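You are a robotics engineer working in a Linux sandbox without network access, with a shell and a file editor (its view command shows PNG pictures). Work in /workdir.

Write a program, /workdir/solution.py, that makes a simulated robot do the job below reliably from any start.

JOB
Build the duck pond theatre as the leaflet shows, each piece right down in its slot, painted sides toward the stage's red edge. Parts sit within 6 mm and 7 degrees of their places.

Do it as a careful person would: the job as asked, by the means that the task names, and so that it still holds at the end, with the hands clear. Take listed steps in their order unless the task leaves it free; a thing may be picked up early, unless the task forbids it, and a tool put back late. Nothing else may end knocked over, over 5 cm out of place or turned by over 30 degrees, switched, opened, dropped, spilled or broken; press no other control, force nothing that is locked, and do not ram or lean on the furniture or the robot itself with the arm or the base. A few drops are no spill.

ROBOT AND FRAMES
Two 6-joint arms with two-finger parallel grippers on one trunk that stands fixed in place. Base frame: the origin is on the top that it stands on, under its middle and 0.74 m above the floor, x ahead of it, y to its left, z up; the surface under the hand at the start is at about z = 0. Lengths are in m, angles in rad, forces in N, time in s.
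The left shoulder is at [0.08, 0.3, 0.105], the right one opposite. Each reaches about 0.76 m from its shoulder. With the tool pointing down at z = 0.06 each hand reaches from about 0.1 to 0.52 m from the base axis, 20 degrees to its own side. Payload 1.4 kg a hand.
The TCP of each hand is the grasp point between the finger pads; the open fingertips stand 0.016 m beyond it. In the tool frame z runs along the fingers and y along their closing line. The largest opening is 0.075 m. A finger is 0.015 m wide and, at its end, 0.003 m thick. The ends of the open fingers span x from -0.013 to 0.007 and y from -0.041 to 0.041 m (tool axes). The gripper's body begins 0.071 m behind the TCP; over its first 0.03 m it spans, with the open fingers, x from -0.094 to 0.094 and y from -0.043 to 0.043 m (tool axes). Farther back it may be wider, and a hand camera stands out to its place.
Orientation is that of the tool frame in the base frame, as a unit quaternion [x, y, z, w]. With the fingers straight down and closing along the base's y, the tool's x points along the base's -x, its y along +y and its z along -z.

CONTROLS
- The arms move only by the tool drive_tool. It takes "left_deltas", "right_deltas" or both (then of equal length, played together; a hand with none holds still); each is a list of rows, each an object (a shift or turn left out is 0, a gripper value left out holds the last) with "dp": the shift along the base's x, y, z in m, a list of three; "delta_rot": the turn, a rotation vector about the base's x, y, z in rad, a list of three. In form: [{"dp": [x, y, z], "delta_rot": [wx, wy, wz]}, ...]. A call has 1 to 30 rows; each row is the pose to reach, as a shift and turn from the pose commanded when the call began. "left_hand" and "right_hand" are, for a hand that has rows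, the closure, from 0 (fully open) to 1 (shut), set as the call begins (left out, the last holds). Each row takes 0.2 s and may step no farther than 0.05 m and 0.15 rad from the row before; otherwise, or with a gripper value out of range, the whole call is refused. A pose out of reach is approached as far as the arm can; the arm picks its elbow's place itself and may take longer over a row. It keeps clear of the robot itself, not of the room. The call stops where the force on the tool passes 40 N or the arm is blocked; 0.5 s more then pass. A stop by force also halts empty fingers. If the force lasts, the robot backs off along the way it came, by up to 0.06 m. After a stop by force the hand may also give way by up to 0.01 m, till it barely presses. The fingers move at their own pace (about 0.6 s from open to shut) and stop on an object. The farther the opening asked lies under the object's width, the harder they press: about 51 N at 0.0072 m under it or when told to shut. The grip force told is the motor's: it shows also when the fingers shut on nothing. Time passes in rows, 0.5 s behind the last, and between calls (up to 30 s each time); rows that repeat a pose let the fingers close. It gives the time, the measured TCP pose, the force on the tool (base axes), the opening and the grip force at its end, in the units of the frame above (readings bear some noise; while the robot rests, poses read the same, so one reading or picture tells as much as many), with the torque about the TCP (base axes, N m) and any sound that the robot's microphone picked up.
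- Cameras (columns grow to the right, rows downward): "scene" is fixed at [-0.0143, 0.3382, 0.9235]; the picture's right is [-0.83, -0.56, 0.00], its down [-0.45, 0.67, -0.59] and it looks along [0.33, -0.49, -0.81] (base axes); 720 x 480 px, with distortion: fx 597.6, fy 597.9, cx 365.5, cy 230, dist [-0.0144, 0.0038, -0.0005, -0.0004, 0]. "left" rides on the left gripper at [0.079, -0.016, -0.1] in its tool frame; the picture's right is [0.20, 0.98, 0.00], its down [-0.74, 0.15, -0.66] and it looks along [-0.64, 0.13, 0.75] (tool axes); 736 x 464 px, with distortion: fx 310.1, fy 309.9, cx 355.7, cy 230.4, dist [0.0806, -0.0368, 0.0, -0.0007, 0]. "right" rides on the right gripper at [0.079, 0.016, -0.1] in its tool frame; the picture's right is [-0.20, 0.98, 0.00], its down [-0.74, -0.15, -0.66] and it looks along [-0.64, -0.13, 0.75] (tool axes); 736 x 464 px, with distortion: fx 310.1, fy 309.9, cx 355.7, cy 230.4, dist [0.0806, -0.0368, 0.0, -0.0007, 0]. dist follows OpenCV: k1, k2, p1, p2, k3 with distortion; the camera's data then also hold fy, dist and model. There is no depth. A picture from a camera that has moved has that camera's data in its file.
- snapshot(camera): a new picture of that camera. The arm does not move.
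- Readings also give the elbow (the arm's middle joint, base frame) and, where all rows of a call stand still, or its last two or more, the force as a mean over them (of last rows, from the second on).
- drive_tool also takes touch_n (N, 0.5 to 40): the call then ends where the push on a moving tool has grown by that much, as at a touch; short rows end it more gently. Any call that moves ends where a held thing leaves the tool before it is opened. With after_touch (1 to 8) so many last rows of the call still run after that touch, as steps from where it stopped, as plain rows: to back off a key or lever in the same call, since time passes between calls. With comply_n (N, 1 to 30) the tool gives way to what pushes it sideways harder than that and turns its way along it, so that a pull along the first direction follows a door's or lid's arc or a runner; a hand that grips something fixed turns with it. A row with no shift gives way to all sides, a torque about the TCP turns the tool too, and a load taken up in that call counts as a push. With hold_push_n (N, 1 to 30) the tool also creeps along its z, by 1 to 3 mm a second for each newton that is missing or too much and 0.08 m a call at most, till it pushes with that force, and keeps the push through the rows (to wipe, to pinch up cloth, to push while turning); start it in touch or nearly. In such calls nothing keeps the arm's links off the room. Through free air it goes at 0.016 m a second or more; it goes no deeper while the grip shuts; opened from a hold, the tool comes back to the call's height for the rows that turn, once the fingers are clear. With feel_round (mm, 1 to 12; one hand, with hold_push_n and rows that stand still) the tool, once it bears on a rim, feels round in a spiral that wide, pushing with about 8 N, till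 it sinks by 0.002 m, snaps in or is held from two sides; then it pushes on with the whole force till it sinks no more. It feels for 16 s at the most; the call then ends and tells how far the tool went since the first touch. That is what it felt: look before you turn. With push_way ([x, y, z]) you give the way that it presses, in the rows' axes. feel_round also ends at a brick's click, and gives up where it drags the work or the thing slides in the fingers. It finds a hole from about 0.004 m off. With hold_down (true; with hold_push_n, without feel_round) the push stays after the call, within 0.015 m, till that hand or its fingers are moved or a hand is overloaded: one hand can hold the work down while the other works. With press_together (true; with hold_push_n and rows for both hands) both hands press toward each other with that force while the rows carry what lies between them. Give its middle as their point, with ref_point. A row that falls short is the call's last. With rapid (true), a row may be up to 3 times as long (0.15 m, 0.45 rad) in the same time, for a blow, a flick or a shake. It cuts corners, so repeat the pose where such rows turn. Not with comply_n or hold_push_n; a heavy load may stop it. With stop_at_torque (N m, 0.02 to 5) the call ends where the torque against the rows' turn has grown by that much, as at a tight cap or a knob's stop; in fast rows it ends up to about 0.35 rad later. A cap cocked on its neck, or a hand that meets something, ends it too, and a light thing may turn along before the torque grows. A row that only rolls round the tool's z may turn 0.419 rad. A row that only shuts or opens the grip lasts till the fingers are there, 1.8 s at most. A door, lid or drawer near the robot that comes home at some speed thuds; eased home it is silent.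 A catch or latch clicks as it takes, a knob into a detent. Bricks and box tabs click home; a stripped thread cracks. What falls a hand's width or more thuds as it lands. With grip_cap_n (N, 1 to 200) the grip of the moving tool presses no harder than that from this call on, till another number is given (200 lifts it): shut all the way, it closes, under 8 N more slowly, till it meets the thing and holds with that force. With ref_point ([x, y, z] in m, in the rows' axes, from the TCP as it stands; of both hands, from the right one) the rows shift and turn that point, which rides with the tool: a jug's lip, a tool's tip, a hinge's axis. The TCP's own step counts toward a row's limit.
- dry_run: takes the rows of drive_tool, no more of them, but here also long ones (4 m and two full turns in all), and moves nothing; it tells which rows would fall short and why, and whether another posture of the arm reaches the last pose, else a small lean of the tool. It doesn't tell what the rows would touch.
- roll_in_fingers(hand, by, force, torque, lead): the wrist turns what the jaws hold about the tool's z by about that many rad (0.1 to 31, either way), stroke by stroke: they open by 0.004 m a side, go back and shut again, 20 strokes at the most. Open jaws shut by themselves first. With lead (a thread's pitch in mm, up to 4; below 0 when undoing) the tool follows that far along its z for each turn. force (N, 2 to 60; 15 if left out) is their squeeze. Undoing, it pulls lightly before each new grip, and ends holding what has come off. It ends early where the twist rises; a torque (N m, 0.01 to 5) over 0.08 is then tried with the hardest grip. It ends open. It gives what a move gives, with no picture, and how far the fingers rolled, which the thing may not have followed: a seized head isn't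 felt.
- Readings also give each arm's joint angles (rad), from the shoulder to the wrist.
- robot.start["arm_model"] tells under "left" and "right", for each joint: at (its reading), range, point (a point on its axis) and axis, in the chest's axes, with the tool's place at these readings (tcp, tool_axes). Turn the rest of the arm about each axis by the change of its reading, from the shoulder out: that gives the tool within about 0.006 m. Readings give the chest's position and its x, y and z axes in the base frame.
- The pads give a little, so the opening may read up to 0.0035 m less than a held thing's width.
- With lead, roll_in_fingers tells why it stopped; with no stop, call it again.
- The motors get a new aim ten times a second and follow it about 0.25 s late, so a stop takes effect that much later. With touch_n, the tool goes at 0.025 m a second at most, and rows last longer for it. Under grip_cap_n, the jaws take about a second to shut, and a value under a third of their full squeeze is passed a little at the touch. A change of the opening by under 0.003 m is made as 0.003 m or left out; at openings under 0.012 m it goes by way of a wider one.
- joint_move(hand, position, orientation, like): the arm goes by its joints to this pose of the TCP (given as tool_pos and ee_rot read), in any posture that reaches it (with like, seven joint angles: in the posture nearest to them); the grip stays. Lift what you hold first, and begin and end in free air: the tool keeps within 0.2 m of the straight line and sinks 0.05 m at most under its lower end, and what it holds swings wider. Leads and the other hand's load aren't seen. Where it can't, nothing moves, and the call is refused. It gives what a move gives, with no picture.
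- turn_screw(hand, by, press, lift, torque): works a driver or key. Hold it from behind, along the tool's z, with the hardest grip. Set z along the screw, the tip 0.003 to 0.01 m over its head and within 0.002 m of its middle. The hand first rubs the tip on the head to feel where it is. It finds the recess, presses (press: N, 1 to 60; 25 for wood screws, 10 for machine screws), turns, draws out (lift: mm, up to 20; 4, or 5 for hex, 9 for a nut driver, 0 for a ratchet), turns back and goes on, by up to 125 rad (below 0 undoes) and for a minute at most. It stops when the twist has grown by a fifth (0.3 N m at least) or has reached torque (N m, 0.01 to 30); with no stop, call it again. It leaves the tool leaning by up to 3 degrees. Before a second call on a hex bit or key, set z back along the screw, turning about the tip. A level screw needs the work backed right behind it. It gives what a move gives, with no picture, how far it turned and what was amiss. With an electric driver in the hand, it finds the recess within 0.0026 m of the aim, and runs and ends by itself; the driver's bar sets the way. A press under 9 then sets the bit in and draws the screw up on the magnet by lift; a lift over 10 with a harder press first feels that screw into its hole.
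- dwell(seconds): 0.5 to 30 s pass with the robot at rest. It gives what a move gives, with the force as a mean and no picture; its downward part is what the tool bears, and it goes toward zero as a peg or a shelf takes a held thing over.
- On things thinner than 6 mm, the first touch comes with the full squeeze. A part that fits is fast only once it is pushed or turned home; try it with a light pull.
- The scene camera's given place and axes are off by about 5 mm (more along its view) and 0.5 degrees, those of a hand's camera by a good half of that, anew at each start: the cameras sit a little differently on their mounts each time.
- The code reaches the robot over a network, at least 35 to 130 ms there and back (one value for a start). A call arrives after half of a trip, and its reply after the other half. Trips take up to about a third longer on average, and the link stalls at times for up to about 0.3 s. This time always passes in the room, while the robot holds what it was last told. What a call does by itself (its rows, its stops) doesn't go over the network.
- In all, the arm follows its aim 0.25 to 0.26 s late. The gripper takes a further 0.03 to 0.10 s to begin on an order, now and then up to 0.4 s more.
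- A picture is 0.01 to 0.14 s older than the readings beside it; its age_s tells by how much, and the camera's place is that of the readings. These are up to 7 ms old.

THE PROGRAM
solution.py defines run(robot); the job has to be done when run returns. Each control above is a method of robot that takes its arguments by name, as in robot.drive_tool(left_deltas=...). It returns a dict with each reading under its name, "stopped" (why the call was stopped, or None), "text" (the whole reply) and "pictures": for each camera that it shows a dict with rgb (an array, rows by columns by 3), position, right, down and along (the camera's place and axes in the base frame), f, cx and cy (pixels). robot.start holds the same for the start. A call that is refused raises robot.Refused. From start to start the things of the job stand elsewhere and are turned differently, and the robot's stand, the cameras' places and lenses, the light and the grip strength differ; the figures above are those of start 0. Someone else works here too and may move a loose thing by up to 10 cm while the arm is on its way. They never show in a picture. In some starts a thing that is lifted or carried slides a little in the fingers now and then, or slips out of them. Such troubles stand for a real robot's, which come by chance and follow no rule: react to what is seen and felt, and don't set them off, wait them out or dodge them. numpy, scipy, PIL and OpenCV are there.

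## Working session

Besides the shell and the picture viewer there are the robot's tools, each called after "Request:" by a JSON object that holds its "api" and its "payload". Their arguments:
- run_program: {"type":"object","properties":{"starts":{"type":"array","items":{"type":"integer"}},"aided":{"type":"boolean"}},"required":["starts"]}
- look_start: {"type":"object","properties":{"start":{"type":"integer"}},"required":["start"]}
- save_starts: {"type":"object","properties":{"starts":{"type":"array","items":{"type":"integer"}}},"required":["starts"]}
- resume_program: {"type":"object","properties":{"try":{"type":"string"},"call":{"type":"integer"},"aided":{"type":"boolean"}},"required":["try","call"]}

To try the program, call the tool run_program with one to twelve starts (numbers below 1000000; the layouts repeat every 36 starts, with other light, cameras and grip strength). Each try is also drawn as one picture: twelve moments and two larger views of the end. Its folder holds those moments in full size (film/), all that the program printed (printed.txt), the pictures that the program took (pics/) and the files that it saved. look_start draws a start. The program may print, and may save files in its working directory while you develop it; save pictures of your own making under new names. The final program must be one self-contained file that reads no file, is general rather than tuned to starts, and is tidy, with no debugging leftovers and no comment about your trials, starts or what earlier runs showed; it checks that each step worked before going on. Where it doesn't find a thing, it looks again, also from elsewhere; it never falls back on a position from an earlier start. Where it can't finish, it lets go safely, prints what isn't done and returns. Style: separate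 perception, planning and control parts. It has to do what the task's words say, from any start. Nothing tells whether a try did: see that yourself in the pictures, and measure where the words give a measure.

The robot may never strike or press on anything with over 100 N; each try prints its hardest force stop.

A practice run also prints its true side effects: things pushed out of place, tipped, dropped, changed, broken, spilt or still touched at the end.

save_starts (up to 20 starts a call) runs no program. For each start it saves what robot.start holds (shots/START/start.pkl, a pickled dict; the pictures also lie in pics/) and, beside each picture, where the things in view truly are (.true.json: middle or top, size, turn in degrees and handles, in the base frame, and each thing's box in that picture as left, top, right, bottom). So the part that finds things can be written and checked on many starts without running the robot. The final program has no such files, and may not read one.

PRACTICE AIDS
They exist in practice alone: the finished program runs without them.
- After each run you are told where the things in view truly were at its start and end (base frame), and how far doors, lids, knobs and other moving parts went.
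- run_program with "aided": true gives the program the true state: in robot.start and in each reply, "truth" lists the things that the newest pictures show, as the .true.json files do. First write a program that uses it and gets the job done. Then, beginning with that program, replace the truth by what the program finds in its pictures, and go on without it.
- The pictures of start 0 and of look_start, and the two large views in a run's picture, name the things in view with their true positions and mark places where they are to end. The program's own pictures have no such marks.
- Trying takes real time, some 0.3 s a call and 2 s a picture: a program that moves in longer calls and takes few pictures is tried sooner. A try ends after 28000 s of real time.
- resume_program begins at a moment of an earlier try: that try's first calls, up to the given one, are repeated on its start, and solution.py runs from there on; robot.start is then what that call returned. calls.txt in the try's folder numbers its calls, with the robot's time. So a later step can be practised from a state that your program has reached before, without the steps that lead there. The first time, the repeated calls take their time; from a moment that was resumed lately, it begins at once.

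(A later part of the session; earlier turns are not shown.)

```bash
cd /workdir; cat src/p5_belief.py src/p6_eyes.py
```

```text
# ======================================================================================
# Perception: what is known of the arms' errors and of where things are
# ======================================================================================


class Belief:
    """A Kalman filter over named blocks of six numbers: joint errors, or small steps from an anchoring pose."""
    DRIFT = np.array([0.0012, 0.0009, 0.0012, 0.002, 0.002, 0.003])

    def __init__(self):
        self.blocks, self.anchors, self.carriers = {}, {}, {}
        self.state, self.covariance = np.zeros(0), np.zeros((0, 0))
        self.readings, self.ways, self.gaps = {}, {hand: np.zeros(6) for hand in HANDS}, {}
        for hand, chain in CHAINS.items():
            self.reset((hand, "foot"), spread([0.004] * 3, [0.015] * 3), pose(chain.foot))
            self.reset((hand, "mount"), spread([0.0025] * 3, [0.0045] * 3), chain.mount)
            self.reset((hand, "zero"), spread(0.008, 0.01, 0.01, 0.03, 0.04, 0.04))
            self.reset((hand, "flex"), spread(0, 0.0004, 0.0005, 0.003, 0.005, 0), values=(0, 0.0008, 0.0012, 0.007, 0.013, 0))
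            self.reset((hand, "play"), spread(0.001, 0, 0, 0.0015, 0.0015, 0.001), values=(0.002, 0, 0, 0.001, 0.001, 0))
            self.reset((hand, "drift"), spread(self.DRIFT))

    def reset(self, name, covariance, anchor=None, carrier=None, values=0):
        if name not in self.blocks:
            self.blocks[name] = slice(len(self.state), len(self.state) + 6)
            self.state, self.covariance = np.pad(self.state, (0, 6)), np.pad(self.covariance, (0, 6))
        block = self.blocks[name]
        self.covariance[block] = self.covariance[:, block] = 0
        self.state[block], self.covariance[block, block] = values, covariance
        self.anchors[name], self.carriers[name] = anchor, carrier

    def loosen(self, name, covariance):
        self.covariance[self.blocks[name], self.blocks[name]] += covariance

    def renew(self, name, covariance):
        """Keeps a thing's pose, but with this doubt in place of what was learnt."""
        self.reset(name, covariance, self[name], self.carriers[name])

    def doubt(self, name):
        return self.covariance[self.blocks[name], self.blocks[name]]

    def __getitem__(self, name):
        values = self.state[self.blocks[name]]
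        return values if self.anchors[name] is None else nudged(self.anchors[name], values)

    def read(self, hand, joints, gap):
        """Takes in new readings; the part of the joints' errors that follows no rule fades as the arm moves."""
        moved = joints - self.readings.get(hand, joints)
        self.readings[hand], self.gaps[hand] = joints, gap
        self.ways[hand] = np.clip(self.ways[hand] + moved / 0.002, -1, 1)
        kept = np.exp(-np.linalg.norm(moved) / 0.6)
        block = self.blocks[hand, "drift"]
        self.state[block] *= kept
        self.covariance[block] *= kept
        self.covariance[:, block] *= kept
        self.loosen((hand, "drift"), spread(self.DRIFT) * (1 - kept ** 2))

    def shake(self, hand, ways, shaken):
        """Joints that have swung to and fro are anywhere in their play."""
        self.ways[hand] = ways
        self.loosen((hand, "drift"), spread(0.0008 * shaken))

    def joint_errors(self, hand, joints, ways):
        """True joint angles less those read, for joints that last moved the given ways."""
        load = CHAINS[hand].load(joints)
        slack = np.where(np.isin(np.arange(6), (0, 5)), -ways, np.tanh(load / 0.05))
        return self[hand, "zero"] + self[hand, "drift"] + self[hand, "flex"] * load + self[hand, "play"] * slack

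    def joints(self, hand):
        return self.readings[hand] + self.joint_errors(hand, self.readings[hand], self.ways[hand])

    def stand(self, hand):
        """The frame that an arm's chain is given in, in the board's frame."""
        return inverse(self["board"]) @ self[hand, "foot"] @ pose(-CHAINS[hand].foot)

    def tool(self, hand):
        return self.stand(hand) @ CHAINS[hand].tool(self.joints(hand))

    def frame(self, carrier):
        """The frame that a piece's pose is kept in: that of a hand, of another thing or, with no carrier, of the board."""
        return self.tool(carrier) if carrier in HANDS else self.where(carrier) if carrier else np.eye(4)

    def lineage(self, name):
        """The name, that of its carrier, that of the carrier's carrier, and so on."""
        return [name] + self.lineage(self.carriers.get(name)) if name else []

    def where(self, name):
        """The pose of a camera, the stage or a piece in the board's frame."""
        if name in HANDS:
            return self.tool(name) @ self[name, "mount"]
        if name == "scene":
            return inverse(self["board"]) @ self[name]
        return self.frame(self.carriers[name]) @ self[name]

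    def _rates(self, function, *names):
        """How a pose that depends on the board and on these hands and things changes with the state."""
        blocks = [block for key, block in self.blocks.items() if key == "board" or key in names or key[0] in names]
        here, rates = function(), np.zeros((6, len(self.state)))
        for index in np.r_[tuple(blocks)]:
            if self.covariance[index, index] > 0:
                self.state[index] += 1e-6
                rates[:, index] = difference(function(), here) / 1e-6
                self.state[index] -= 1e-6
        return rates

    def rates(self, names):
        return np.vstack([self._rates(lambda: self.where(name), *self.lineage(name)) for name in names])

    def absorb(self, rates, prior, steps, posterior):
        """Takes in a fit that began with the prior covariance and ended at these steps with the posterior one."""
        gain = self.covariance @ rates.T @ np.linalg.pinv(prior, rcond=1e-13, hermitian=True)
        self.state += gain @ steps
        self.covariance -= gain @ (prior - posterior) @ gain.T
        self.covariance = (self.covariance + self.covariance.T) / 2

    def hand_over(self, name, carrier):
        """From now on the piece moves with this carrier."""
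        def relative():
            return inverse(self.frame(carrier)) @ self.where(name)

        block, change = self.blocks[name], np.eye(len(self.state))
        change[block] = self._rates(relative, *self.lineage(name), *self.lineage(carrier))
        self.anchors[name], self.carriers[name], self.state[block] = relative(), carrier, 0
        self.covariance = change @ self.covariance @ change.T

    def lay_flat(self, name):
        """A piece that hangs free in a hand lies flat between the pads, whatever was thought before."""
        grip, block = self[name], self.blocks[name]
        normal = grip[:3, np.abs(grip[1, :3]).argmax()]
        axes = turn(np.cross(normal, (0, np.sign(normal[1]), 0))) @ grip[:3, :3]
        spot = carry(inverse(grip), PINCH) * (np.abs(axes[1]) < 0.5)
        self.anchors[name], self.state[block] = pose(PINCH - axes @ spot, axes), 0
        across = np.r_[block][[1, 3, 5]]
        self.covariance[across] = self.covariance[:, across] = 0
        self.let_slip(name, spread(0.0002, 0.0002, 0.0002, 0.006, 0.004, 0.006))

    def slip(self, name, covariance):
        """The covariance of a held piece's step, given that about the pinch in the tool's axes."""
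        return swung(covariance, self[name][:3, 3] - PINCH)

    def let_slip(self, name, covariance):
        self.loosen(name, self.slip(name, covariance))
# ======================================================================================
# Perception: the world as seen
# ======================================================================================


class Thing(Body):
    """A loose body, known to the belief by its name."""

    def __init__(self, name, shape, part=None):
        super().__init__(shape, np.eye(4))
        self.name, self.part, self.lost = name, part, False

    def outline(self, count):
        """So many points on its edges, in the board's frame."""
        return carry(self.pose, self.shape.points[self.shape.rank < count / len(self.shape.rank)])


class World:
    """The board, the stage, the pieces and the room, in the board's frame."""
    IN_SLOT = spread(0.0002, 0.0005, 0.0002, 0.003, 0.012, 0.008)
    TIPPED = spread(0.0002, 0.0005, 0.0004, 0.003, 0.04, 0.008)
    BRUSHED = spread(0.0006, 0.0006, 0, 0, 0, 0.004)

    def __init__(self):
        self.belief, kit = Belief(), kit_list()
        self.board, self.room, self.trunk = (Body(shape, np.eye(4)) for shape in (board_shape(), room_shape(), trunk_shape()))
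        self.stage = Thing("stage", stage_shape(kit))
        self.pieces = {part.name: Thing(part.name, part.shape, part) for part in kit}
        self.belief.reset("stage", 4 * self.BRUSHED, np.eye(4))
        for part in kit:
            self.belief.reset(part.name, self.IN_SLOT + (4 * self.BRUSHED if part.rests_on else 0), part.rack)

    def update(self):
        self.trunk.pose = inverse(self.belief["board"])
        for thing in (self.stage, *self.pieces.values()):
            thing.pose = self.belief.where(thing.name)

    def bodies(self):
        self.update()
        return [self.board, self.stage] + [piece for piece in self.pieces.values() if not piece.lost]

    def is_built_in(self, body):
        return body in self.pieces.values() and not body.lost and "stage" in self.belief.lineage(body.name)

    def leaning(self, piece, lean):
        """The piece's seat when it, or what bears it, leans forward by this angle in the stage."""
        foot = pose((piece.part.seat[0, 3], 0, STAGE_TOP * MM))
        return self.belief.where("stage") @ foot @ pose(rotation=about(1, -lean)) @ inverse(foot) @ piece.part.seat

    def giving_way(self, body, piece, play):
        """The body as it stands once a hand at the piece's seat has brushed it aside in its slot."""
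        side = np.sign(piece.part.seat[0, 3] - body.part.seat[0, 3]) if self.is_built_in(body) else 0
        return Body(body.shape, self.leaning(body, side * play)) if side else body

    def holder(self, piece):
        return self.belief.carriers[piece.name] if self.belief.carriers[piece.name] in HANDS else None

    def held_by(self, hand):
        return next((piece for piece in self.pieces.values() if self.holder(piece) == hand), None)

    def bearers(self, piece):
        return [self.pieces[name] for name in piece.part.rests_on]

    def riders(self, piece):
        return [rider for rider in self.pieces.values() if self.belief.carriers[rider.name] == piece.name and not rider.lost]

    def goal(self, piece):
        """Where the piece belongs, given how the stage and the pieces that are to bear it stand now."""
        seat = piece.part.seat
        goal, bearers = self.belief.where("stage") @ seat, self.bearers(piece)
        places = [self.belief.where(bearer.name) @ inverse(bearer.part.seat) for bearer in bearers]
        if len(bearers) == 1:
            return pose((*(places[0] @ seat)[:2, 3], goal[2, 3]), goal[:3, :3])
        if len(bearers) == 2:
            ends = [carry(place, (*bearer.part.seat[:2, 3], seat[2, 3])) for place, bearer in zip(places, bearers)]
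            across = ends[0] - ends[1]
            return pose((*np.mean(ends, 0)[:2], goal[2, 3]), about(2, np.arctan2(-across[0], across[1])))
        return goal

    def offsets(self, piece):
        """How far the two ends of the piece's tabs are from where they belong."""
        ends = np.array([(0, 1, 0), (0, -1, 0)]) * piece.part.span
        return carry(self.belief.where(piece.name), ends) - carry(self.goal(piece), ends)

    def height(self, piece):
        return self.offsets(piece)[:, 2].max()

    def is_seated(self, piece, height=0.002):
        slant = np.linalg.norm(difference(self.belief.where(piece.name), self.goal(piece))[3:])
        return (np.abs(self.offsets(piece)) < (0.003, 0.003, height)).all() and slant < 0.11

    def overhang(self, piece):
        """How far leaning has taken the middle of a seated piece from its place."""
        middle = (piece.shape.low + piece.shape.high) / 2
        return abs(carry(inverse(self.leaning(piece, 0)) @ self.belief.where(piece.name), middle)[0] - middle[0])

    def jolt(self, thing):
        """The covariance of the jump that a thing makes when it slides in the fingers or is knocked."""
        if self.holder(thing):
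            return self.belief.slip(thing.name, spread(0.005, 0, 0.005, 0, 0.07, 0))
        if thing is self.stage or (thing.part.rests_on and self.belief.carriers[thing.name] is None):
            return spread(0.005, 0.005, 0, 0, 0, 0.04)
        return spread(0.0005, 0.001, 0.004, 0.04, 0.03, 0.01)

    def arm_balls(self, hand, q=None, gap=None):
        """The balls that fill an arm, as it stands or at other joint angles."""
        belief = self.belief
        return carry(belief.stand(hand), CHAINS[hand].balls(belief.joints(hand) if q is None else q, gap or belief.gaps[hand]))

    def read_balls(self, hand, q, gap=None):
        """The same balls in the base frame, where the robot takes them to be from its readings."""
        return CHAINS[hand].balls(q - self.belief.joint_errors(hand, q, np.zeros(6)), gap or self.belief.gaps[hand])


class Eyes:
    """Takes pictures and corrects the belief by them."""
    CAMERA_NOISE = spread([0.0001] * 3, [0.0007] * 3)
    PIECE_NOISE = spread([0.00008] * 3, [0.0008] * 3)
    FEWEST, GOOD = 20, 0.55

    def __init__(self, robot, world):
        self.robot, self.world, self.belief = robot, world, world.belief
        self.rng, self.last_view = np.random.default_rng(0), None

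    def view(self, camera):
        view = View(self.robot.snapshot(camera=camera)["pictures"][camera])
        view.camera, self.last_view = camera, view
        return view

    def place(self, view):
        """Gives the view its camera's pose and marks what the arms hide; returns all that may show in it."""
        scene = self.world.bodies()
        view.pose = self.belief.where(view.camera)
        view.cover[:] = np.inf
        for hand, chain in CHAINS.items():
            solid = np.ones(len(chain.radii), bool)
            if view.camera != "scene":
                solid[:len(chain.hand)] = chain.hand[:, 2] < (-0.05 if hand == view.camera else -0.04)
                scene += finger_bodies(self.belief.tool(hand), self.belief.gaps[hand])
            balls = self.world.arm_balls(hand)
            solid &= np.linalg.norm(balls - view.pose[:3, 3], axis=1) > chain.radii + 0.03
            view.cover_with(balls[solid], chain.radii[solid] + (0.005 if hand == view.camera else 0.008))
        return scene

    def fit(self, view, targets, jolted=None, size=1):
        """Fits the targets to a view, perhaps allowing that one of them has jumped."""
        scene, things = self.place(view), [target for target in targets if target is not self.world.board]
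        rates, covariance = self.belief.rates([view.camera] + [thing.name for thing in things]), self.belief.covariance.copy()
        if jolted:
            block = self.belief.blocks[jolted.name]
            covariance[block, block] += size ** 2 * self.world.jolt(jolted)
        prior = rates @ covariance @ rates.T + block_diag(self.CAMERA_NOISE, *[self.PIECE_NOISE] * len(things))
        fit = Fit([view], targets, scene, [view, *things], prior)
        fit.hunt(self.rng)
        fit.refine()
        fit.evidence, supports = (covariance, rates, prior), {target: fit.support(target) for target in targets}
        fit.shares = {target: share for target, (count, share) in supports.items() if count >= self.FEWEST}
        fit.merit = sum((count * share + 6) / (count + 12) for count, share in supports.values()) - 0.05 * bool(jolted)
        fit.least = min(fit.shares.values(), default=0)
        fit.jolted = jolted
        REPORT(fit, 0)
        return fit

    def best_fit(self, view, targets):
        best = self.fit(view, targets)
        for target in sorted(best.shares, key=best.shares.get):
            for size in (1, 2.5):
                if best.shares.get(target, 1) < (0.9 if size == 1 and target is not self.world.stage else 0.68):
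                    rival = self.fit(view, targets, target if isinstance(target, Thing) else None, size)
                    best = max(best, rival, key=lambda fit: fit.merit)
        if best.jolted:
            SAY("jolted", best.jolted.name)
        return best

    def take_in(self, fit):
        self.belief.covariance = fit.evidence[0]
        self.belief.absorb(*fit.evidence[1:], fit.root @ fit.state, fit.covariance())
        self.world.update()

    def look(self, camera, *pieces):
        return self.examine(self.view(camera), *pieces)

    def examine(self, view, *pieces):
        """Corrects the belief by a picture. Tells of each thing that should show in it whether it was there."""
        targets, sight = [self.world.board, self.world.stage, *pieces], {}
        while targets:
            best = self.best_fit(view, targets)
            if not best.shares:
                break
            if best.least >= self.GOOD:
                self.take_in(best)
                sight.update(dict.fromkeys(best.shares, True))
                break
            worst = min(best.shares, key=best.shares.get)
            sight[worst] = False
            targets = [target for target in targets if target is not worst]
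        self.world.update()
        return sight

    def calibrate_mount(self, hand):
        """Finds where the camera sits on the hand from the outline of the fingers."""
        view, name = self.view(hand), (hand, "mount")
        fingers, chain = finger_bodies(np.eye(4), self.belief.gaps[hand]), CHAINS[hand]
        prior = self.belief.doubt(name) + 4 * self.CAMERA_NOISE
        best = None
        for _ in range(3):
            view.pose = self.belief[name]
            rear = chain.hand[:, 2] < -0.04
            view.cover_with(chain.hand_balls(self.belief.gaps[hand])[rear][:-7], chain.hand[rear, 3][:-7] + 0.01)
            fit = Fit([view], fingers, fingers, [view], prior)
            fit.hunt(self.rng)
            fit.refine()
            if best is None or fit.support()[1] > best.support()[1]:
                best = fit
            if best.support()[1] > 0.8:
                break
        REPORT(best, 0)
        if best.support()[1] > 0.55:
            self.belief.absorb(np.eye(len(self.belief.state))[self.belief.blocks[name]], prior, best.root @ best.state, best.covariance())
        return best.support()[1] > 0.55

    def find_board(self):
        """Finds the board anywhere on the table, first by its colours and then by its edges."""
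        view = self.view("scene")
        if "scene" not in self.belief.blocks:
            self.belief.reset("scene", spread([0.006] * 3, [0.009] * 3), view.told)
        self.belief.reset("board", np.zeros((6, 6)), np.eye(4))
        self.place(view)
        above = np.array([0, 0, 50.0])
        rays = unit(np.array(list(itertools.product(np.arange(-0.135, 0.23, 0.012), np.arange(-0.405, 0.41, 0.015), [0]))) - above)
        reach, colours = trace(above, rays, [self.world.board, self.world.stage])
        spots = above + rays * np.minimum(reach, above[2])[:, None]
        soft = cv2.GaussianBlur(view.image, (0, 0), 2.5)
        centre, span = np.array([0.32, -0.1, 0.0]), np.array([0.16, 0.28, 0.3])
        for count in ((13, 23, 7), (7, 7, 7), (7, 7, 7)):
            guesses = centre + span * np.array(list(itertools.product(*(np.linspace(-1, 1, n) for n in count))))
            frames = pose(guesses * (1, 1, 0), about(2, guesses[:, 2]))
            centre, span = guesses[np.argmax([likeness(view, soft, carry(frame, spots), colours) for frame in frames])], 2.4 * span / count
        self.belief.reset("board", spread(0.008, 0.008, 0.002, 0, 0, 0.025), pose(centre * (1, 1, 0), about(2, centre[2])))
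        return self.look("scene").get(self.world.board, False)


def likeness(view, image, points, colours):
    """How well the colours of a picture at these points go with those expected."""
    shown = view.shows(points)
    if shown.sum() < 0.2 * len(points):
        return -1.0
    cells = view.project(points[shown]).astype(int)
    seen, expected = image[cells[:, 1], cells[:, 0]], colours[shown]
    seen, expected = seen - seen.mean(0), expected - expected.mean(0)
    return (seen * expected).sum() / np.sqrt((seen ** 2).sum() * (expected ** 2).sum() + 1)
```

```bash
cd /workdir; cat src/p7_plan.py
```

```text
# ======================================================================================
# Planning
# ======================================================================================

UP = np.array([0, 0, 1.0])


def other(hand):
    return HANDS[hand == "left"]


def nearest(bodies, centres, radii, horizon=0.04):
    """For each set of balls the least distance to the bodies, up to the horizon."""
    points, radii = centres.reshape(-1, 3).T.copy(), np.broadcast_to(radii, centres.shape[:-1]).ravel()
    least = np.full(len(radii), horizon)

    def near(local, low, high, chosen):
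        return np.maximum(low[:, None] - local, local - high[:, None]).max(0) - radii[chosen] < least[chosen]

    for body in bodies:
        local = body.pose[:3, :3].T @ (points - body.pose[:3, 3:])
        some = np.flatnonzero(near(local, body.shape.low, body.shape.high, np.s_[:]))
        for solid, box in zip(body.shape.solids, body.shape.boxes) if len(some) else ():
            few = some[near(local.take(some, 1), *box, some)]
            if len(few):
                least[few] = np.minimum(least[few], solid.distance(local.take(few, 1).T) - radii[few])
    return least.reshape(centres.shape[:-1]).min(-1)


def between(first, first_radii, second, second_radii):
    """The least distance between two sets of balls, or between those of each pair in two stacks of sets."""
    if first.ndim == 3:
        pairs = zip(first, np.broadcast_to(second, (len(first), *second.shape[-2:])))
        return np.array([between(a, first_radii, b, second_radii) for a, b in pairs])
    return ((cdist(first, second) - second_radii).min(1) - first_radii).min()


class Space:
    """The room that one arm has, with a certain gap between its fingers and perhaps a piece between them."""
    LEAST_MARGIN = 0.045

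    def __init__(self, world, hand, gap, held=None, grip=None, without=(), extra=(), alone=False):
        self.world, self.hand, self.chain, self.gap, self.stand = world, hand, CHAINS[hand], gap, world.belief.stand(hand)
        self.bodies = [world.room, world.trunk, *extra] + [b for b in world.bodies() if b is not held and b not in without]
        self.load = None if held is None else carry(grip, held.shape.points[held.shape.rank < 0.12])
        self.errors = world.belief.joint_errors(hand, world.belief.readings[hand], np.zeros(6))
        self.rivals = []
        if not alone:
            self.beside(world.belief.joints(other(hand)))

    def beside(self, q, gap=None):
        """Keeps clear of the other arm at these joint angles, in truth and as the robot reckons it."""
        self.rivals.append((self.world.arm_balls(other(self.hand), q, gap), self.world.read_balls(other(self.hand), q, gap)))
        return self

    def near_seat(self, piece, play=SLOT_PLAY):
        self.bodies = [self.world.giving_way(body, piece, play) for body in self.bodies]
        return self

    def balls(self, q):
        return carry(self.stand, self.chain.balls(q, self.gap))

    def solve(self, tool):
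        return self.chain.solve(inverse(self.stand) @ tool)

    def tool(self, q):
        return self.stand @ self.chain.tool(q)

    def margin(self, q):
        return np.minimum(self.chain.margin(q), self.chain.margin(q - self.errors))

    def clearance(self, q):
        """For a stack of joint angles; where a joint is too near its limit there is none."""
        reached = self.margin(q) > self.LEAST_MARGIN
        result, q = np.full(len(q), -1.0), q[reached]
        if len(q):
            centres, radii = self.balls(q), self.chain.radii
            if self.load is not None:
                centres = np.concatenate([carry(self.tool(q), self.load), centres], 1)
                radii = np.r_[np.full(len(self.load), MM), radii]
            least = nearest(self.bodies, centres[:, :-5], radii[:-5])
            least = np.minimum(least, 2 * (between(centres[:, :-15], radii[:-15], centres[:, -9:], radii[-9:]) - 0.012))
            for true, read in self.rivals:
                apart = between(centres, radii, true, self.chain.berth)
                near = apart < 0.08
                reckoned = between(self.world.read_balls(self.hand, q[near], self.gap), self.chain.radii, read, self.chain.berth)
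                least[near] = np.min([least[near], apart[near], reckoned - 0.003], 0)
            result[reached] = least
        return result

    def line(self, tool, shift, step=0.004):
        """Joint angles along a straight shift of the tool."""
        count = int(np.ceil(np.linalg.norm(shift) / step))
        return self.solve(shifted(tool, np.linspace(0, 1, count + 1)[:, None] * shift))

    def way_out(self, tool):
        """The best straight shift in the plane of the pads that takes the fingers clear, and the clearance on it."""
        best = (-np.inf, None, -1)
        for angle in np.radians([0, 20, -20, 40, -40, 65, -65, 90, -90]):
            way = tool[:3, :3] @ (np.sin(angle), 0, -np.cos(angle))
            clearances = self.clearance(self.line(tool, 0.1 * way, 0.005))
            for end in range(3, len(clearances)):
                least = clearances[:end + 1].min()
                if clearances[end] > 0.0105 and least > -0.002:
                    score = min(least, 0.004) * 1000 - 0.4 * abs(angle) - 0.08 * end + 70 * min(clearances[end], 0.018)
                    best = max(best, (score, 0.005 * end * way, least), key=lambda option: option[0])
        return best[1:]


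class Router:
    """Finds paths in joint space that keep more room the farther they are from their ends."""
    ROOM = 0.018
    WEIGHTS = np.array([0.45, 0.45, 0.35, 0.26, 0.2, 0.12])

    def __init__(self, space, start, goal, rng):
        self.space, self.rng, self.ends = space, rng, np.array([start, goal])
        space.LEAST_MARGIN = min(space.LEAST_MARGIN, space.margin(self.ends).min() - 0.005)
        self.at_ends = np.maximum(space.clearance(self.ends), (-0.03, -0.004))

    def length(self, step):
        return np.linalg.norm(step * self.WEIGHTS, axis=-1)

    def free(self, a, b):
        q = np.linspace(a, b, int(self.length(b - a) / 0.006) + 2)
        needed = np.minimum(self.room, (self.at_ends - 0.0015 + 0.12 * self.length(q[:, None] - self.ends)).min(1))
        return all((self.space.clearance(q[part]) >= needed[part]).all() for part in (np.s_[3::6], np.s_[:]))

    def route(self):
        for self.room in (self.ROOM, self.ROOM / 2):
            path = list(self.ends) if self.free(*self.ends) else self._grown()
            if path:
                return self._shortened(path)
        return None

    def _roomier(self, q):
        """A short step from these joint angles that gains room and height."""
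        way, best = np.zeros(6), []
        for length, scatter in ((0.006, 1), (0.012, 0.3), (0.025, 0.2), (0.04, 0.12)):
            ways = unit(way + scatter * self.rng.normal(size=(60, 6)))
            nodes = q + length * ways / self.WEIGHTS
            gains = self.space.clearance(nodes) + 0.1 * self.space.tool(nodes)[:, 2, 3] + 0.04 * np.minimum(self.space.margin(nodes), 0.3)
            order = np.argsort(-gains)
            way, best = unit(ways[order[:4]].mean(0)), [nodes[order[0]]] + best
        return next((node for node in best if self.free(q, node)), q)

    def _grown(self):
        """Grows two trees from the ends till they meet: first out of the narrows, then at random."""
        chain = self.space.chain
        low, high = np.maximum(self.ends.min(0) - 0.8, chain.LOW), np.minimum(self.ends.max(0) + 0.8, chain.HIGH)
        trees = [[[end]] for end in self.ends]
        for attempt in range(700):
            grown, opposite = trees[attempt % 2], trees[1 - attempt % 2]
            if attempt < 10 or self.rng.random() < 0.05:
                branch = grown[-1] if attempt < 10 else grown[self.rng.integers(len(grown))]
                node = self._roomier(branch[-1])
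            else:
                aim = self.rng.uniform(low, high)
                branch = min(grown, key=lambda path: self.length(path[-1] - aim))
                node = branch[-1] + (aim - branch[-1]) * min(1, self.rng.uniform(0.04, 0.16) / self.length(aim - branch[-1]))
            if self.free(branch[-1], node):
                grown.append(branch + [node])
                meeting = min(opposite, key=lambda path: self.length(path[-1] - node))
                if self.free(node, meeting[-1]):
                    path = grown[-1] + meeting[::-1]
                    return path[::-1] if attempt % 2 else path
        return None

    def _shortened(self, path):
        kept, here = [path[0]], 0
        while here < len(path) - 1:
            here = next(k for k in range(len(path) - 1, here, -1) if k == here + 1 or self.free(path[here], path[k]))
            kept.append(path[here])
        return kept


class Grasp:
    """A hand, the tool's pose in the frame of the piece that it takes, and the piece's width there. If it takes
    the piece from the other hand, the offer is that arm's joint angles."""
    OPENING, RELEASE = 0.010, 0.005

    def __init__(self, hand, tool, width, opening=OPENING):
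        self.hand, self.tool, self.width, self.open_gap, self.offer = hand, tool, width, width + opening, None


def thickness(piece):
    return piece.shape.handle.high[2] - piece.shape.handle.low[2]


def face_grasps(piece):
    """Poses of the tool that pinch the piece by its faces, with a mark for how well each holds it."""
    solid = piece.shape.handle
    step = np.clip((solid.high - solid.low)[:2] / 12, 0.003, 0.011)
    middle = (solid.high + solid.low) / 2
    offsets = [np.arange(-int(h / s), int(h / s) + 1) * s for h, s in zip((solid.high - solid.low)[:2] / 2, step)]
    spots = np.array([(middle[2], middle[0] + y, middle[1] + z) for y in offsets[0] for z in offsets[1]])
    tools, marks = [], []
    for side, tilt in itertools.product((1, -1), np.radians(np.arange(-170, 181, 10))):
        axes = about(0, tilt) @ np.array([[0, side, 0], [side, 0, 0], [0, 0, -1]])
        frames = pose(spots - axes @ PINCH, axes)
        cover = (solid.distance(carry(frames, PAD)) < -0.0008).mean(1)
        roots = carry(frames, [(x, 0, -0.055) for x in np.linspace(-0.09, 0.005, 12)])
        kept = (cover > 0.45) & (piece.shape.distance(roots).min(1) > 0)
        mark = 4 * np.minimum(cover, 0.85) - 14 * np.abs(spots[:, 1]) - 3 * spots[:, 2] - 0.3 * min(tilt ** 2, 2)
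        tools.append(frames[kept])
        marks.append(mark[kept])
    return np.concatenate(tools), np.concatenate(marks)


class Station:
    """Where a hand takes a piece, or leaves it in its seat, with a mark for how well each grasp suits that."""

    def __init__(self, world, piece, hand, tools, room, play, at_seat):
        rise, width = piece.part.gate + 0.005, thickness(piece)
        places = [world.goal(piece) @ piece.part.way_in(h) if at_seat else shifted(piece.pose, h * UP) for h in (0, rise)]
        self.tools, self.room, self.exits = places[0] @ tools, room, {}
        gap = width + (Grasp.RELEASE if at_seat else Grasp.OPENING)
        self.open = Space(world, hand, gap, without=[piece], alone=True)
        shut = Space(world, hand, width, without=[piece], alone=True)
        if at_seat:
            self.open.near_seat(piece, play), shut.near_seat(piece, play)
        low, high = (shut.solve(place @ tools) for place in places)
        margins = np.minimum(shut.margin(low), shut.margin(high))
        self.marks = np.full(len(tools), -np.inf)
        self.open.LEAST_MARGIN = shut.LEAST_MARGIN = 0.03 + 12 * room
        reached = np.flatnonzero(margins > shut.LEAST_MARGIN)
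        for batch in np.array_split(reached, len(reached) // 200 + 1) if len(reached) else ():
            least = self.open.clearance(low[batch])
            batch, least = batch[least > room], least[least > room]
            least = np.minimum(least, shut.clearance(high[batch]))
            self.marks[batch] = np.where(least > room, 7 * np.minimum(margins[batch], 0.2) + 400 * np.minimum(least, 0.005), -np.inf)
        self.open.bodies.append(Body(piece.shape, places[0]))

    def has_exit(self, index):
        if index not in self.exits:
            out, least = self.open.way_out(self.tools[index])
            self.exits[index] = out is not None and least > min(self.room - 0.001, 0.001)
        return self.exits[index]


def can_set_in(world, piece):
    """Whether the hand that holds the piece can bring it to its seat as it is held now."""
    tool = inverse(world.belief[piece.name])[None]
    station = Station(world, piece, world.holder(piece), tool, -0.0015, SLOT_PLAY, True)
    return np.isfinite(station.marks[0])


def find_offer(world, piece, give, take, rng):
    """Joint angles at which one hand holds the piece out for the other, or None."""
    grasps, radii, berth = (give, take), CHAINS[give.hand].radii, CHAINS[give.hand].berth
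    giver = Space(world, give.hand, give.open_gap, piece, inverse(give.tool), alone=True)
    taker = Space(world, take.hand, take.open_gap, without=[piece], alone=True)
    spots = carry(world.trunk.pose, rng.uniform((0.15, -0.2, 0.18), (0.45, 0.2, 0.45), (6000, 3)))
    frames = pose(spots, Rotation.from_quat(rng.normal(size=(len(spots), 4))).as_matrix())
    for _ in range(4):
        margins = np.min([space.margin(space.solve(frames @ grasp.tool @ pose((0, 0, back))))
                          for space, grasp in zip((giver, taker), grasps) for back in (0, -0.05)], 0)
        order = np.argsort(frames[:, 2, 3] - 2 * np.minimum(margins, 0.25))[:60]
        frames, margins = frames[order[margins[order] > 0]], margins[order[margins[order] > 0]]
        if len(frames) == 0:
            return None
        q = giver.solve(frames @ give.tool), taker.solve(frames @ take.tool)
        read = [world.read_balls(grasp.hand, angles, grasp.open_gap) for grasp, angles in zip(grasps, q)]
        room = np.min([giver.clearance(q[0]) - 0.022, taker.clearance(q[1]) - 0.022, 0.1 * margins,
                       between(giver.balls(q[0]), radii, taker.balls(q[1]), berth), between(read[0], radii, read[1], berth)], 0)
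        best = np.argsort(-room)[:15]
        for k in best[room[best] > 0.008][:2]:
            sides = [Space(world, grasp.hand, grasp.open_gap, without=[piece], extra=[Body(piece.shape, frames[k])],
                           alone=True).beside(rival[k], max(give.open_gap, take.open_gap)) for grasp, rival in zip(grasps, q[::-1])]
            if all(side.way_out(frames[k] @ grasp.tool)[1] > 0.002 for side, grasp in zip(sides, grasps)):
                return q[0][k]
        frames = np.repeat(frames[best], 100, 0)
        frames = pose(frames[:, :3, 3] + rng.normal(0, 0.03, (len(frames), 3)),
                      Rotation.from_rotvec(rng.normal(0, 0.2, (len(frames), 3))).as_matrix() @ frames[:, :3, :3])
    return None


def rooms_between(firsts, seconds):
    """For each pair of grasps from the two lists, about how far apart the hands are while both hold the piece."""
    chain = CHAINS[firsts[0].hand]
    few = np.r_[0:len(chain.hand):5, -9:-5]
    a, b = (np.array([carry(g.tool, CHAINS[g.hand].hand_balls(g.open_gap)[few]) for g in grasps]) for grasps in (firsts, seconds))
    radii = chain.hand[few, 3]
    gaps = (cdist(balls, b.reshape(-1, 3)).reshape(len(few), len(b), -1) - radii[:, None, None] for balls in a)
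    return np.array([(gap.min(0) - radii).min(1) for gap in gaps]) - 0.01


class GraspPlanner:
    """Finds the shortest chain of grasps, from hand to hand, that takes a piece to its seat."""

    def __init__(self, world, piece, rng, room, play):
        self.world, self.piece, self.rng = world, piece, rng
        self.tools, self.marks = face_grasps(piece)
        self.width, self.holder = thickness(piece), world.holder(piece)
        self.goals = {hand: Station(world, piece, hand, self.tools, room, play, True) for hand in HANDS}
        self.starts = {hand: Station(world, piece, hand, self.tools, room, play, False) for hand in HANDS if not self.holder}

    def direct(self):
        """A grasp that serves from where the piece stands to its seat."""
        options = [(self.marks[k] + both[k], hand, k) for hand in self.starts
                   for both in [np.minimum(self.starts[hand].marks, self.goals[hand].marks)] for k in np.flatnonzero(np.isfinite(both))]
        for _, hand, k in sorted(options, reverse=True)[:60]:
            if self.starts[hand].has_exit(k) and self.goals[hand].has_exit(k):
                return Grasp(hand, self.tools[k], self.width)
        return None

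    def indirect(self):
        """The next grasp of the best chain with one or two changes of hand."""
        if self.holder:
            held = Grasp(self.holder, inverse(self.world.belief[self.piece.name]), self.world.belief.gaps[self.holder])
            held.mark, held.has_exit = 0, lambda: True
            firsts = {self.holder: [held]}
        else:
            firsts = {hand: self._some(hand, self.starts[hand], 400) for hand in HANDS}
        lasts = {hand: self._some(hand, self.goals[hand], 80) for hand in HANDS}
        short = [chain for hand in firsts for chain in self._chains(firsts[hand], lasts[other(hand)])]
        long = (chain for hand in firsts for chain in self._chains(firsts[hand], self._some(other(hand), None, 300), lasts[hand]))
        for chains in (short, long):
            chains = (grasps for _, grasps in sorted(chains, key=lambda chain: -chain[0]) if grasps[0].has_exit() and grasps[-1].has_exit())
            for grasps in itertools.islice(chains, 15):
                offers = (find_offer(self.world, self.piece, *pair, self.rng) for pair in zip(grasps, grasps[1:]))
                grasps[1].offer = next(offers)
                if grasps[1].offer is not None and all(offer is not None for offer in offers):
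                    return grasps[1] if self.holder else grasps[0]
        return None

    def _some(self, hand, station, count):
        """A varied choice among the grasps that suit a station, or among all."""
        marks, grasps = self.marks + (station.marks if station else 0), []
        for k in np.argsort(-marks - 1.5 * self.rng.gumbel(size=len(marks)))[:min(count, np.isfinite(marks).sum())]:
            grasps.append(Grasp(hand, self.tools[k], self.width))
            grasps[-1].mark, grasps[-1].has_exit = marks[k], functools.partial(Station.has_exit, station, k)
        return grasps

    def _chains(self, firsts, seconds, thirds=None):
        """For each second grasp, a first and perhaps a third that go well with it, and the chain's mark."""
        sides = [firsts] if thirds is None else [firsts, thirds]
        if not seconds or not all(sides):
            return []
        marks, partners = np.array([grasp.mark for grasp in seconds]), []
        for side in sides:
            rooms = rooms_between(seconds, side)
            fits = np.where(rooms > 0.005, 150 * np.minimum(rooms, 0.035), -np.inf) + [grasp.mark for grasp in side]
            fits = fits + 0.4 * self.rng.gumbel(size=fits.shape)
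            marks = marks + fits.max(1)
            partners.append([side[k] for k in fits.argmax(1)])
        return [(mark, (first, second, *third)) for mark, second, first, *third in zip(marks, seconds, *partners) if np.isfinite(mark)]


def choose_grasp(world, piece, rng):
    """The next grasp on the piece's way: roomy rather than tight, and by one hand rather than by two."""
    planners = []
    for room, play in ((0.0025, 0), (0.001, SLOT_PLAY / 3), (0.0005, 0.8 * SLOT_PLAY)):
        planners.append(GraspPlanner(world, piece, rng, room, play))
        if grasp := planners[-1].direct():
            return grasp
    return planners[0].indirect() or planners[2].indirect()


def choose_steadying(world, piece):
    """A grasp whose wide open fingers go round the top of a leaning piece and close where it would stand upright."""
    tools, width, opening = face_grasps(piece)[0], thickness(piece), 0.028
    heights = carry(tools, PINCH[None])[:, 0, 2]
    places = world.leaning(piece, 0) @ tools[heights > heights.max() - 0.02]
    options = []
    for hand in HANDS:
        space = Space(world, hand, width + opening, alone=True)
        q = space.solve(places)
        free = Space(world, hand, width + opening, without=[piece], alone=True).clearance(q)
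        marks = 7 * np.minimum(space.margin(q), 0.2) + 100 * np.minimum(free, 0.015) - 5 * np.abs(places[:, 1, 3])
        options += [(marks[k], space, places[k]) for k in np.flatnonzero((free > 0.005) & (space.clearance(q) > 0.001))]
    for _, space, tool in sorted(options, key=lambda option: -option[0])[:40]:
        if space.way_out(tool)[1] > 0.001:
            return Grasp(space.hand, inverse(piece.pose) @ tool, width, opening)
    return None


def choose_view(world, space, hand, points, facing, rng, distance=0.15, room=0.02):
    """Joint angles from which the hand's camera sees the points best: from the side they face, and from no
    nearer than the distance."""
    chain, mount, target, here = space.chain, world.belief[hand, "mount"], points.mean(0), world.belief.joints(hand)
    scene, rival = world.bodies(), world.arm_balls(other(hand))

    def framed(local):
        slopes = local[..., :2] / np.maximum(local[..., 2:], 1e-3)
        return np.minimum(1.05 - np.abs(slopes[..., 0]), np.minimum(slopes[..., 1] + 0.68, 0.6 * np.abs(slopes[..., 0]) - 0.05 - slopes[..., 1]))

    def share_seen(camera):
        eye = camera[:3, 3]
        lengths, rays = np.linalg.norm(points - eye, axis=1), unit(points - eye)
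        seen = (trace(eye, rays, scene, 0.3 * MM)[0] > lengths - MM) & (framed(rays @ camera[:3, :3]) > 0)
        along = np.clip((rival - eye) @ rays.T, 0, lengths)
        gaps = np.linalg.norm(eye + along[..., None] * rays - rival[:, None], axis=2)
        return (seen & (gaps > chain.radii[:, None]).all(0)).mean()

    q, best = rng.uniform(chain.LOW, chain.HIGH, (30000, 6)), []
    q[:, 0] = rng.uniform(-1.3, 1.7, len(q))
    for scatter in (0.25, 0.12, 0.06):
        cameras = space.tool(q) @ mount
        offsets = cameras[:, :3, 3] - target
        lengths = np.linalg.norm(offsets, axis=1)
        scores = np.log(np.maximum(offsets @ unit(np.asarray(facing, float)), 1e-3) / lengths) - np.abs(np.log(lengths / distance))
        scores += 4 * np.minimum(framed(carry(inverse(cameras), target[None])[:, 0]), 0.25) - 0.06 * np.linalg.norm(q - here, axis=1)
        order = np.flatnonzero((space.margin(q) > 0.08) & (cameras[:, 2, 3] > 0.05) & (offsets[:, 2] > 0.01))
        order = order[np.argsort(-scores[order])][:300]
        order = order[space.clearance(q[order]) > room][:25]
        best = sorted(best + [(scores[k] + 3 * share_seen(cameras[k]), q[k]) for k in order], key=lambda option: -option[0])[:5]
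        if not best:
            return None
        q = np.vstack([angles + rng.normal(0, scatter, (500, 6)) for _, angles in best])
    return best[0][1]
```

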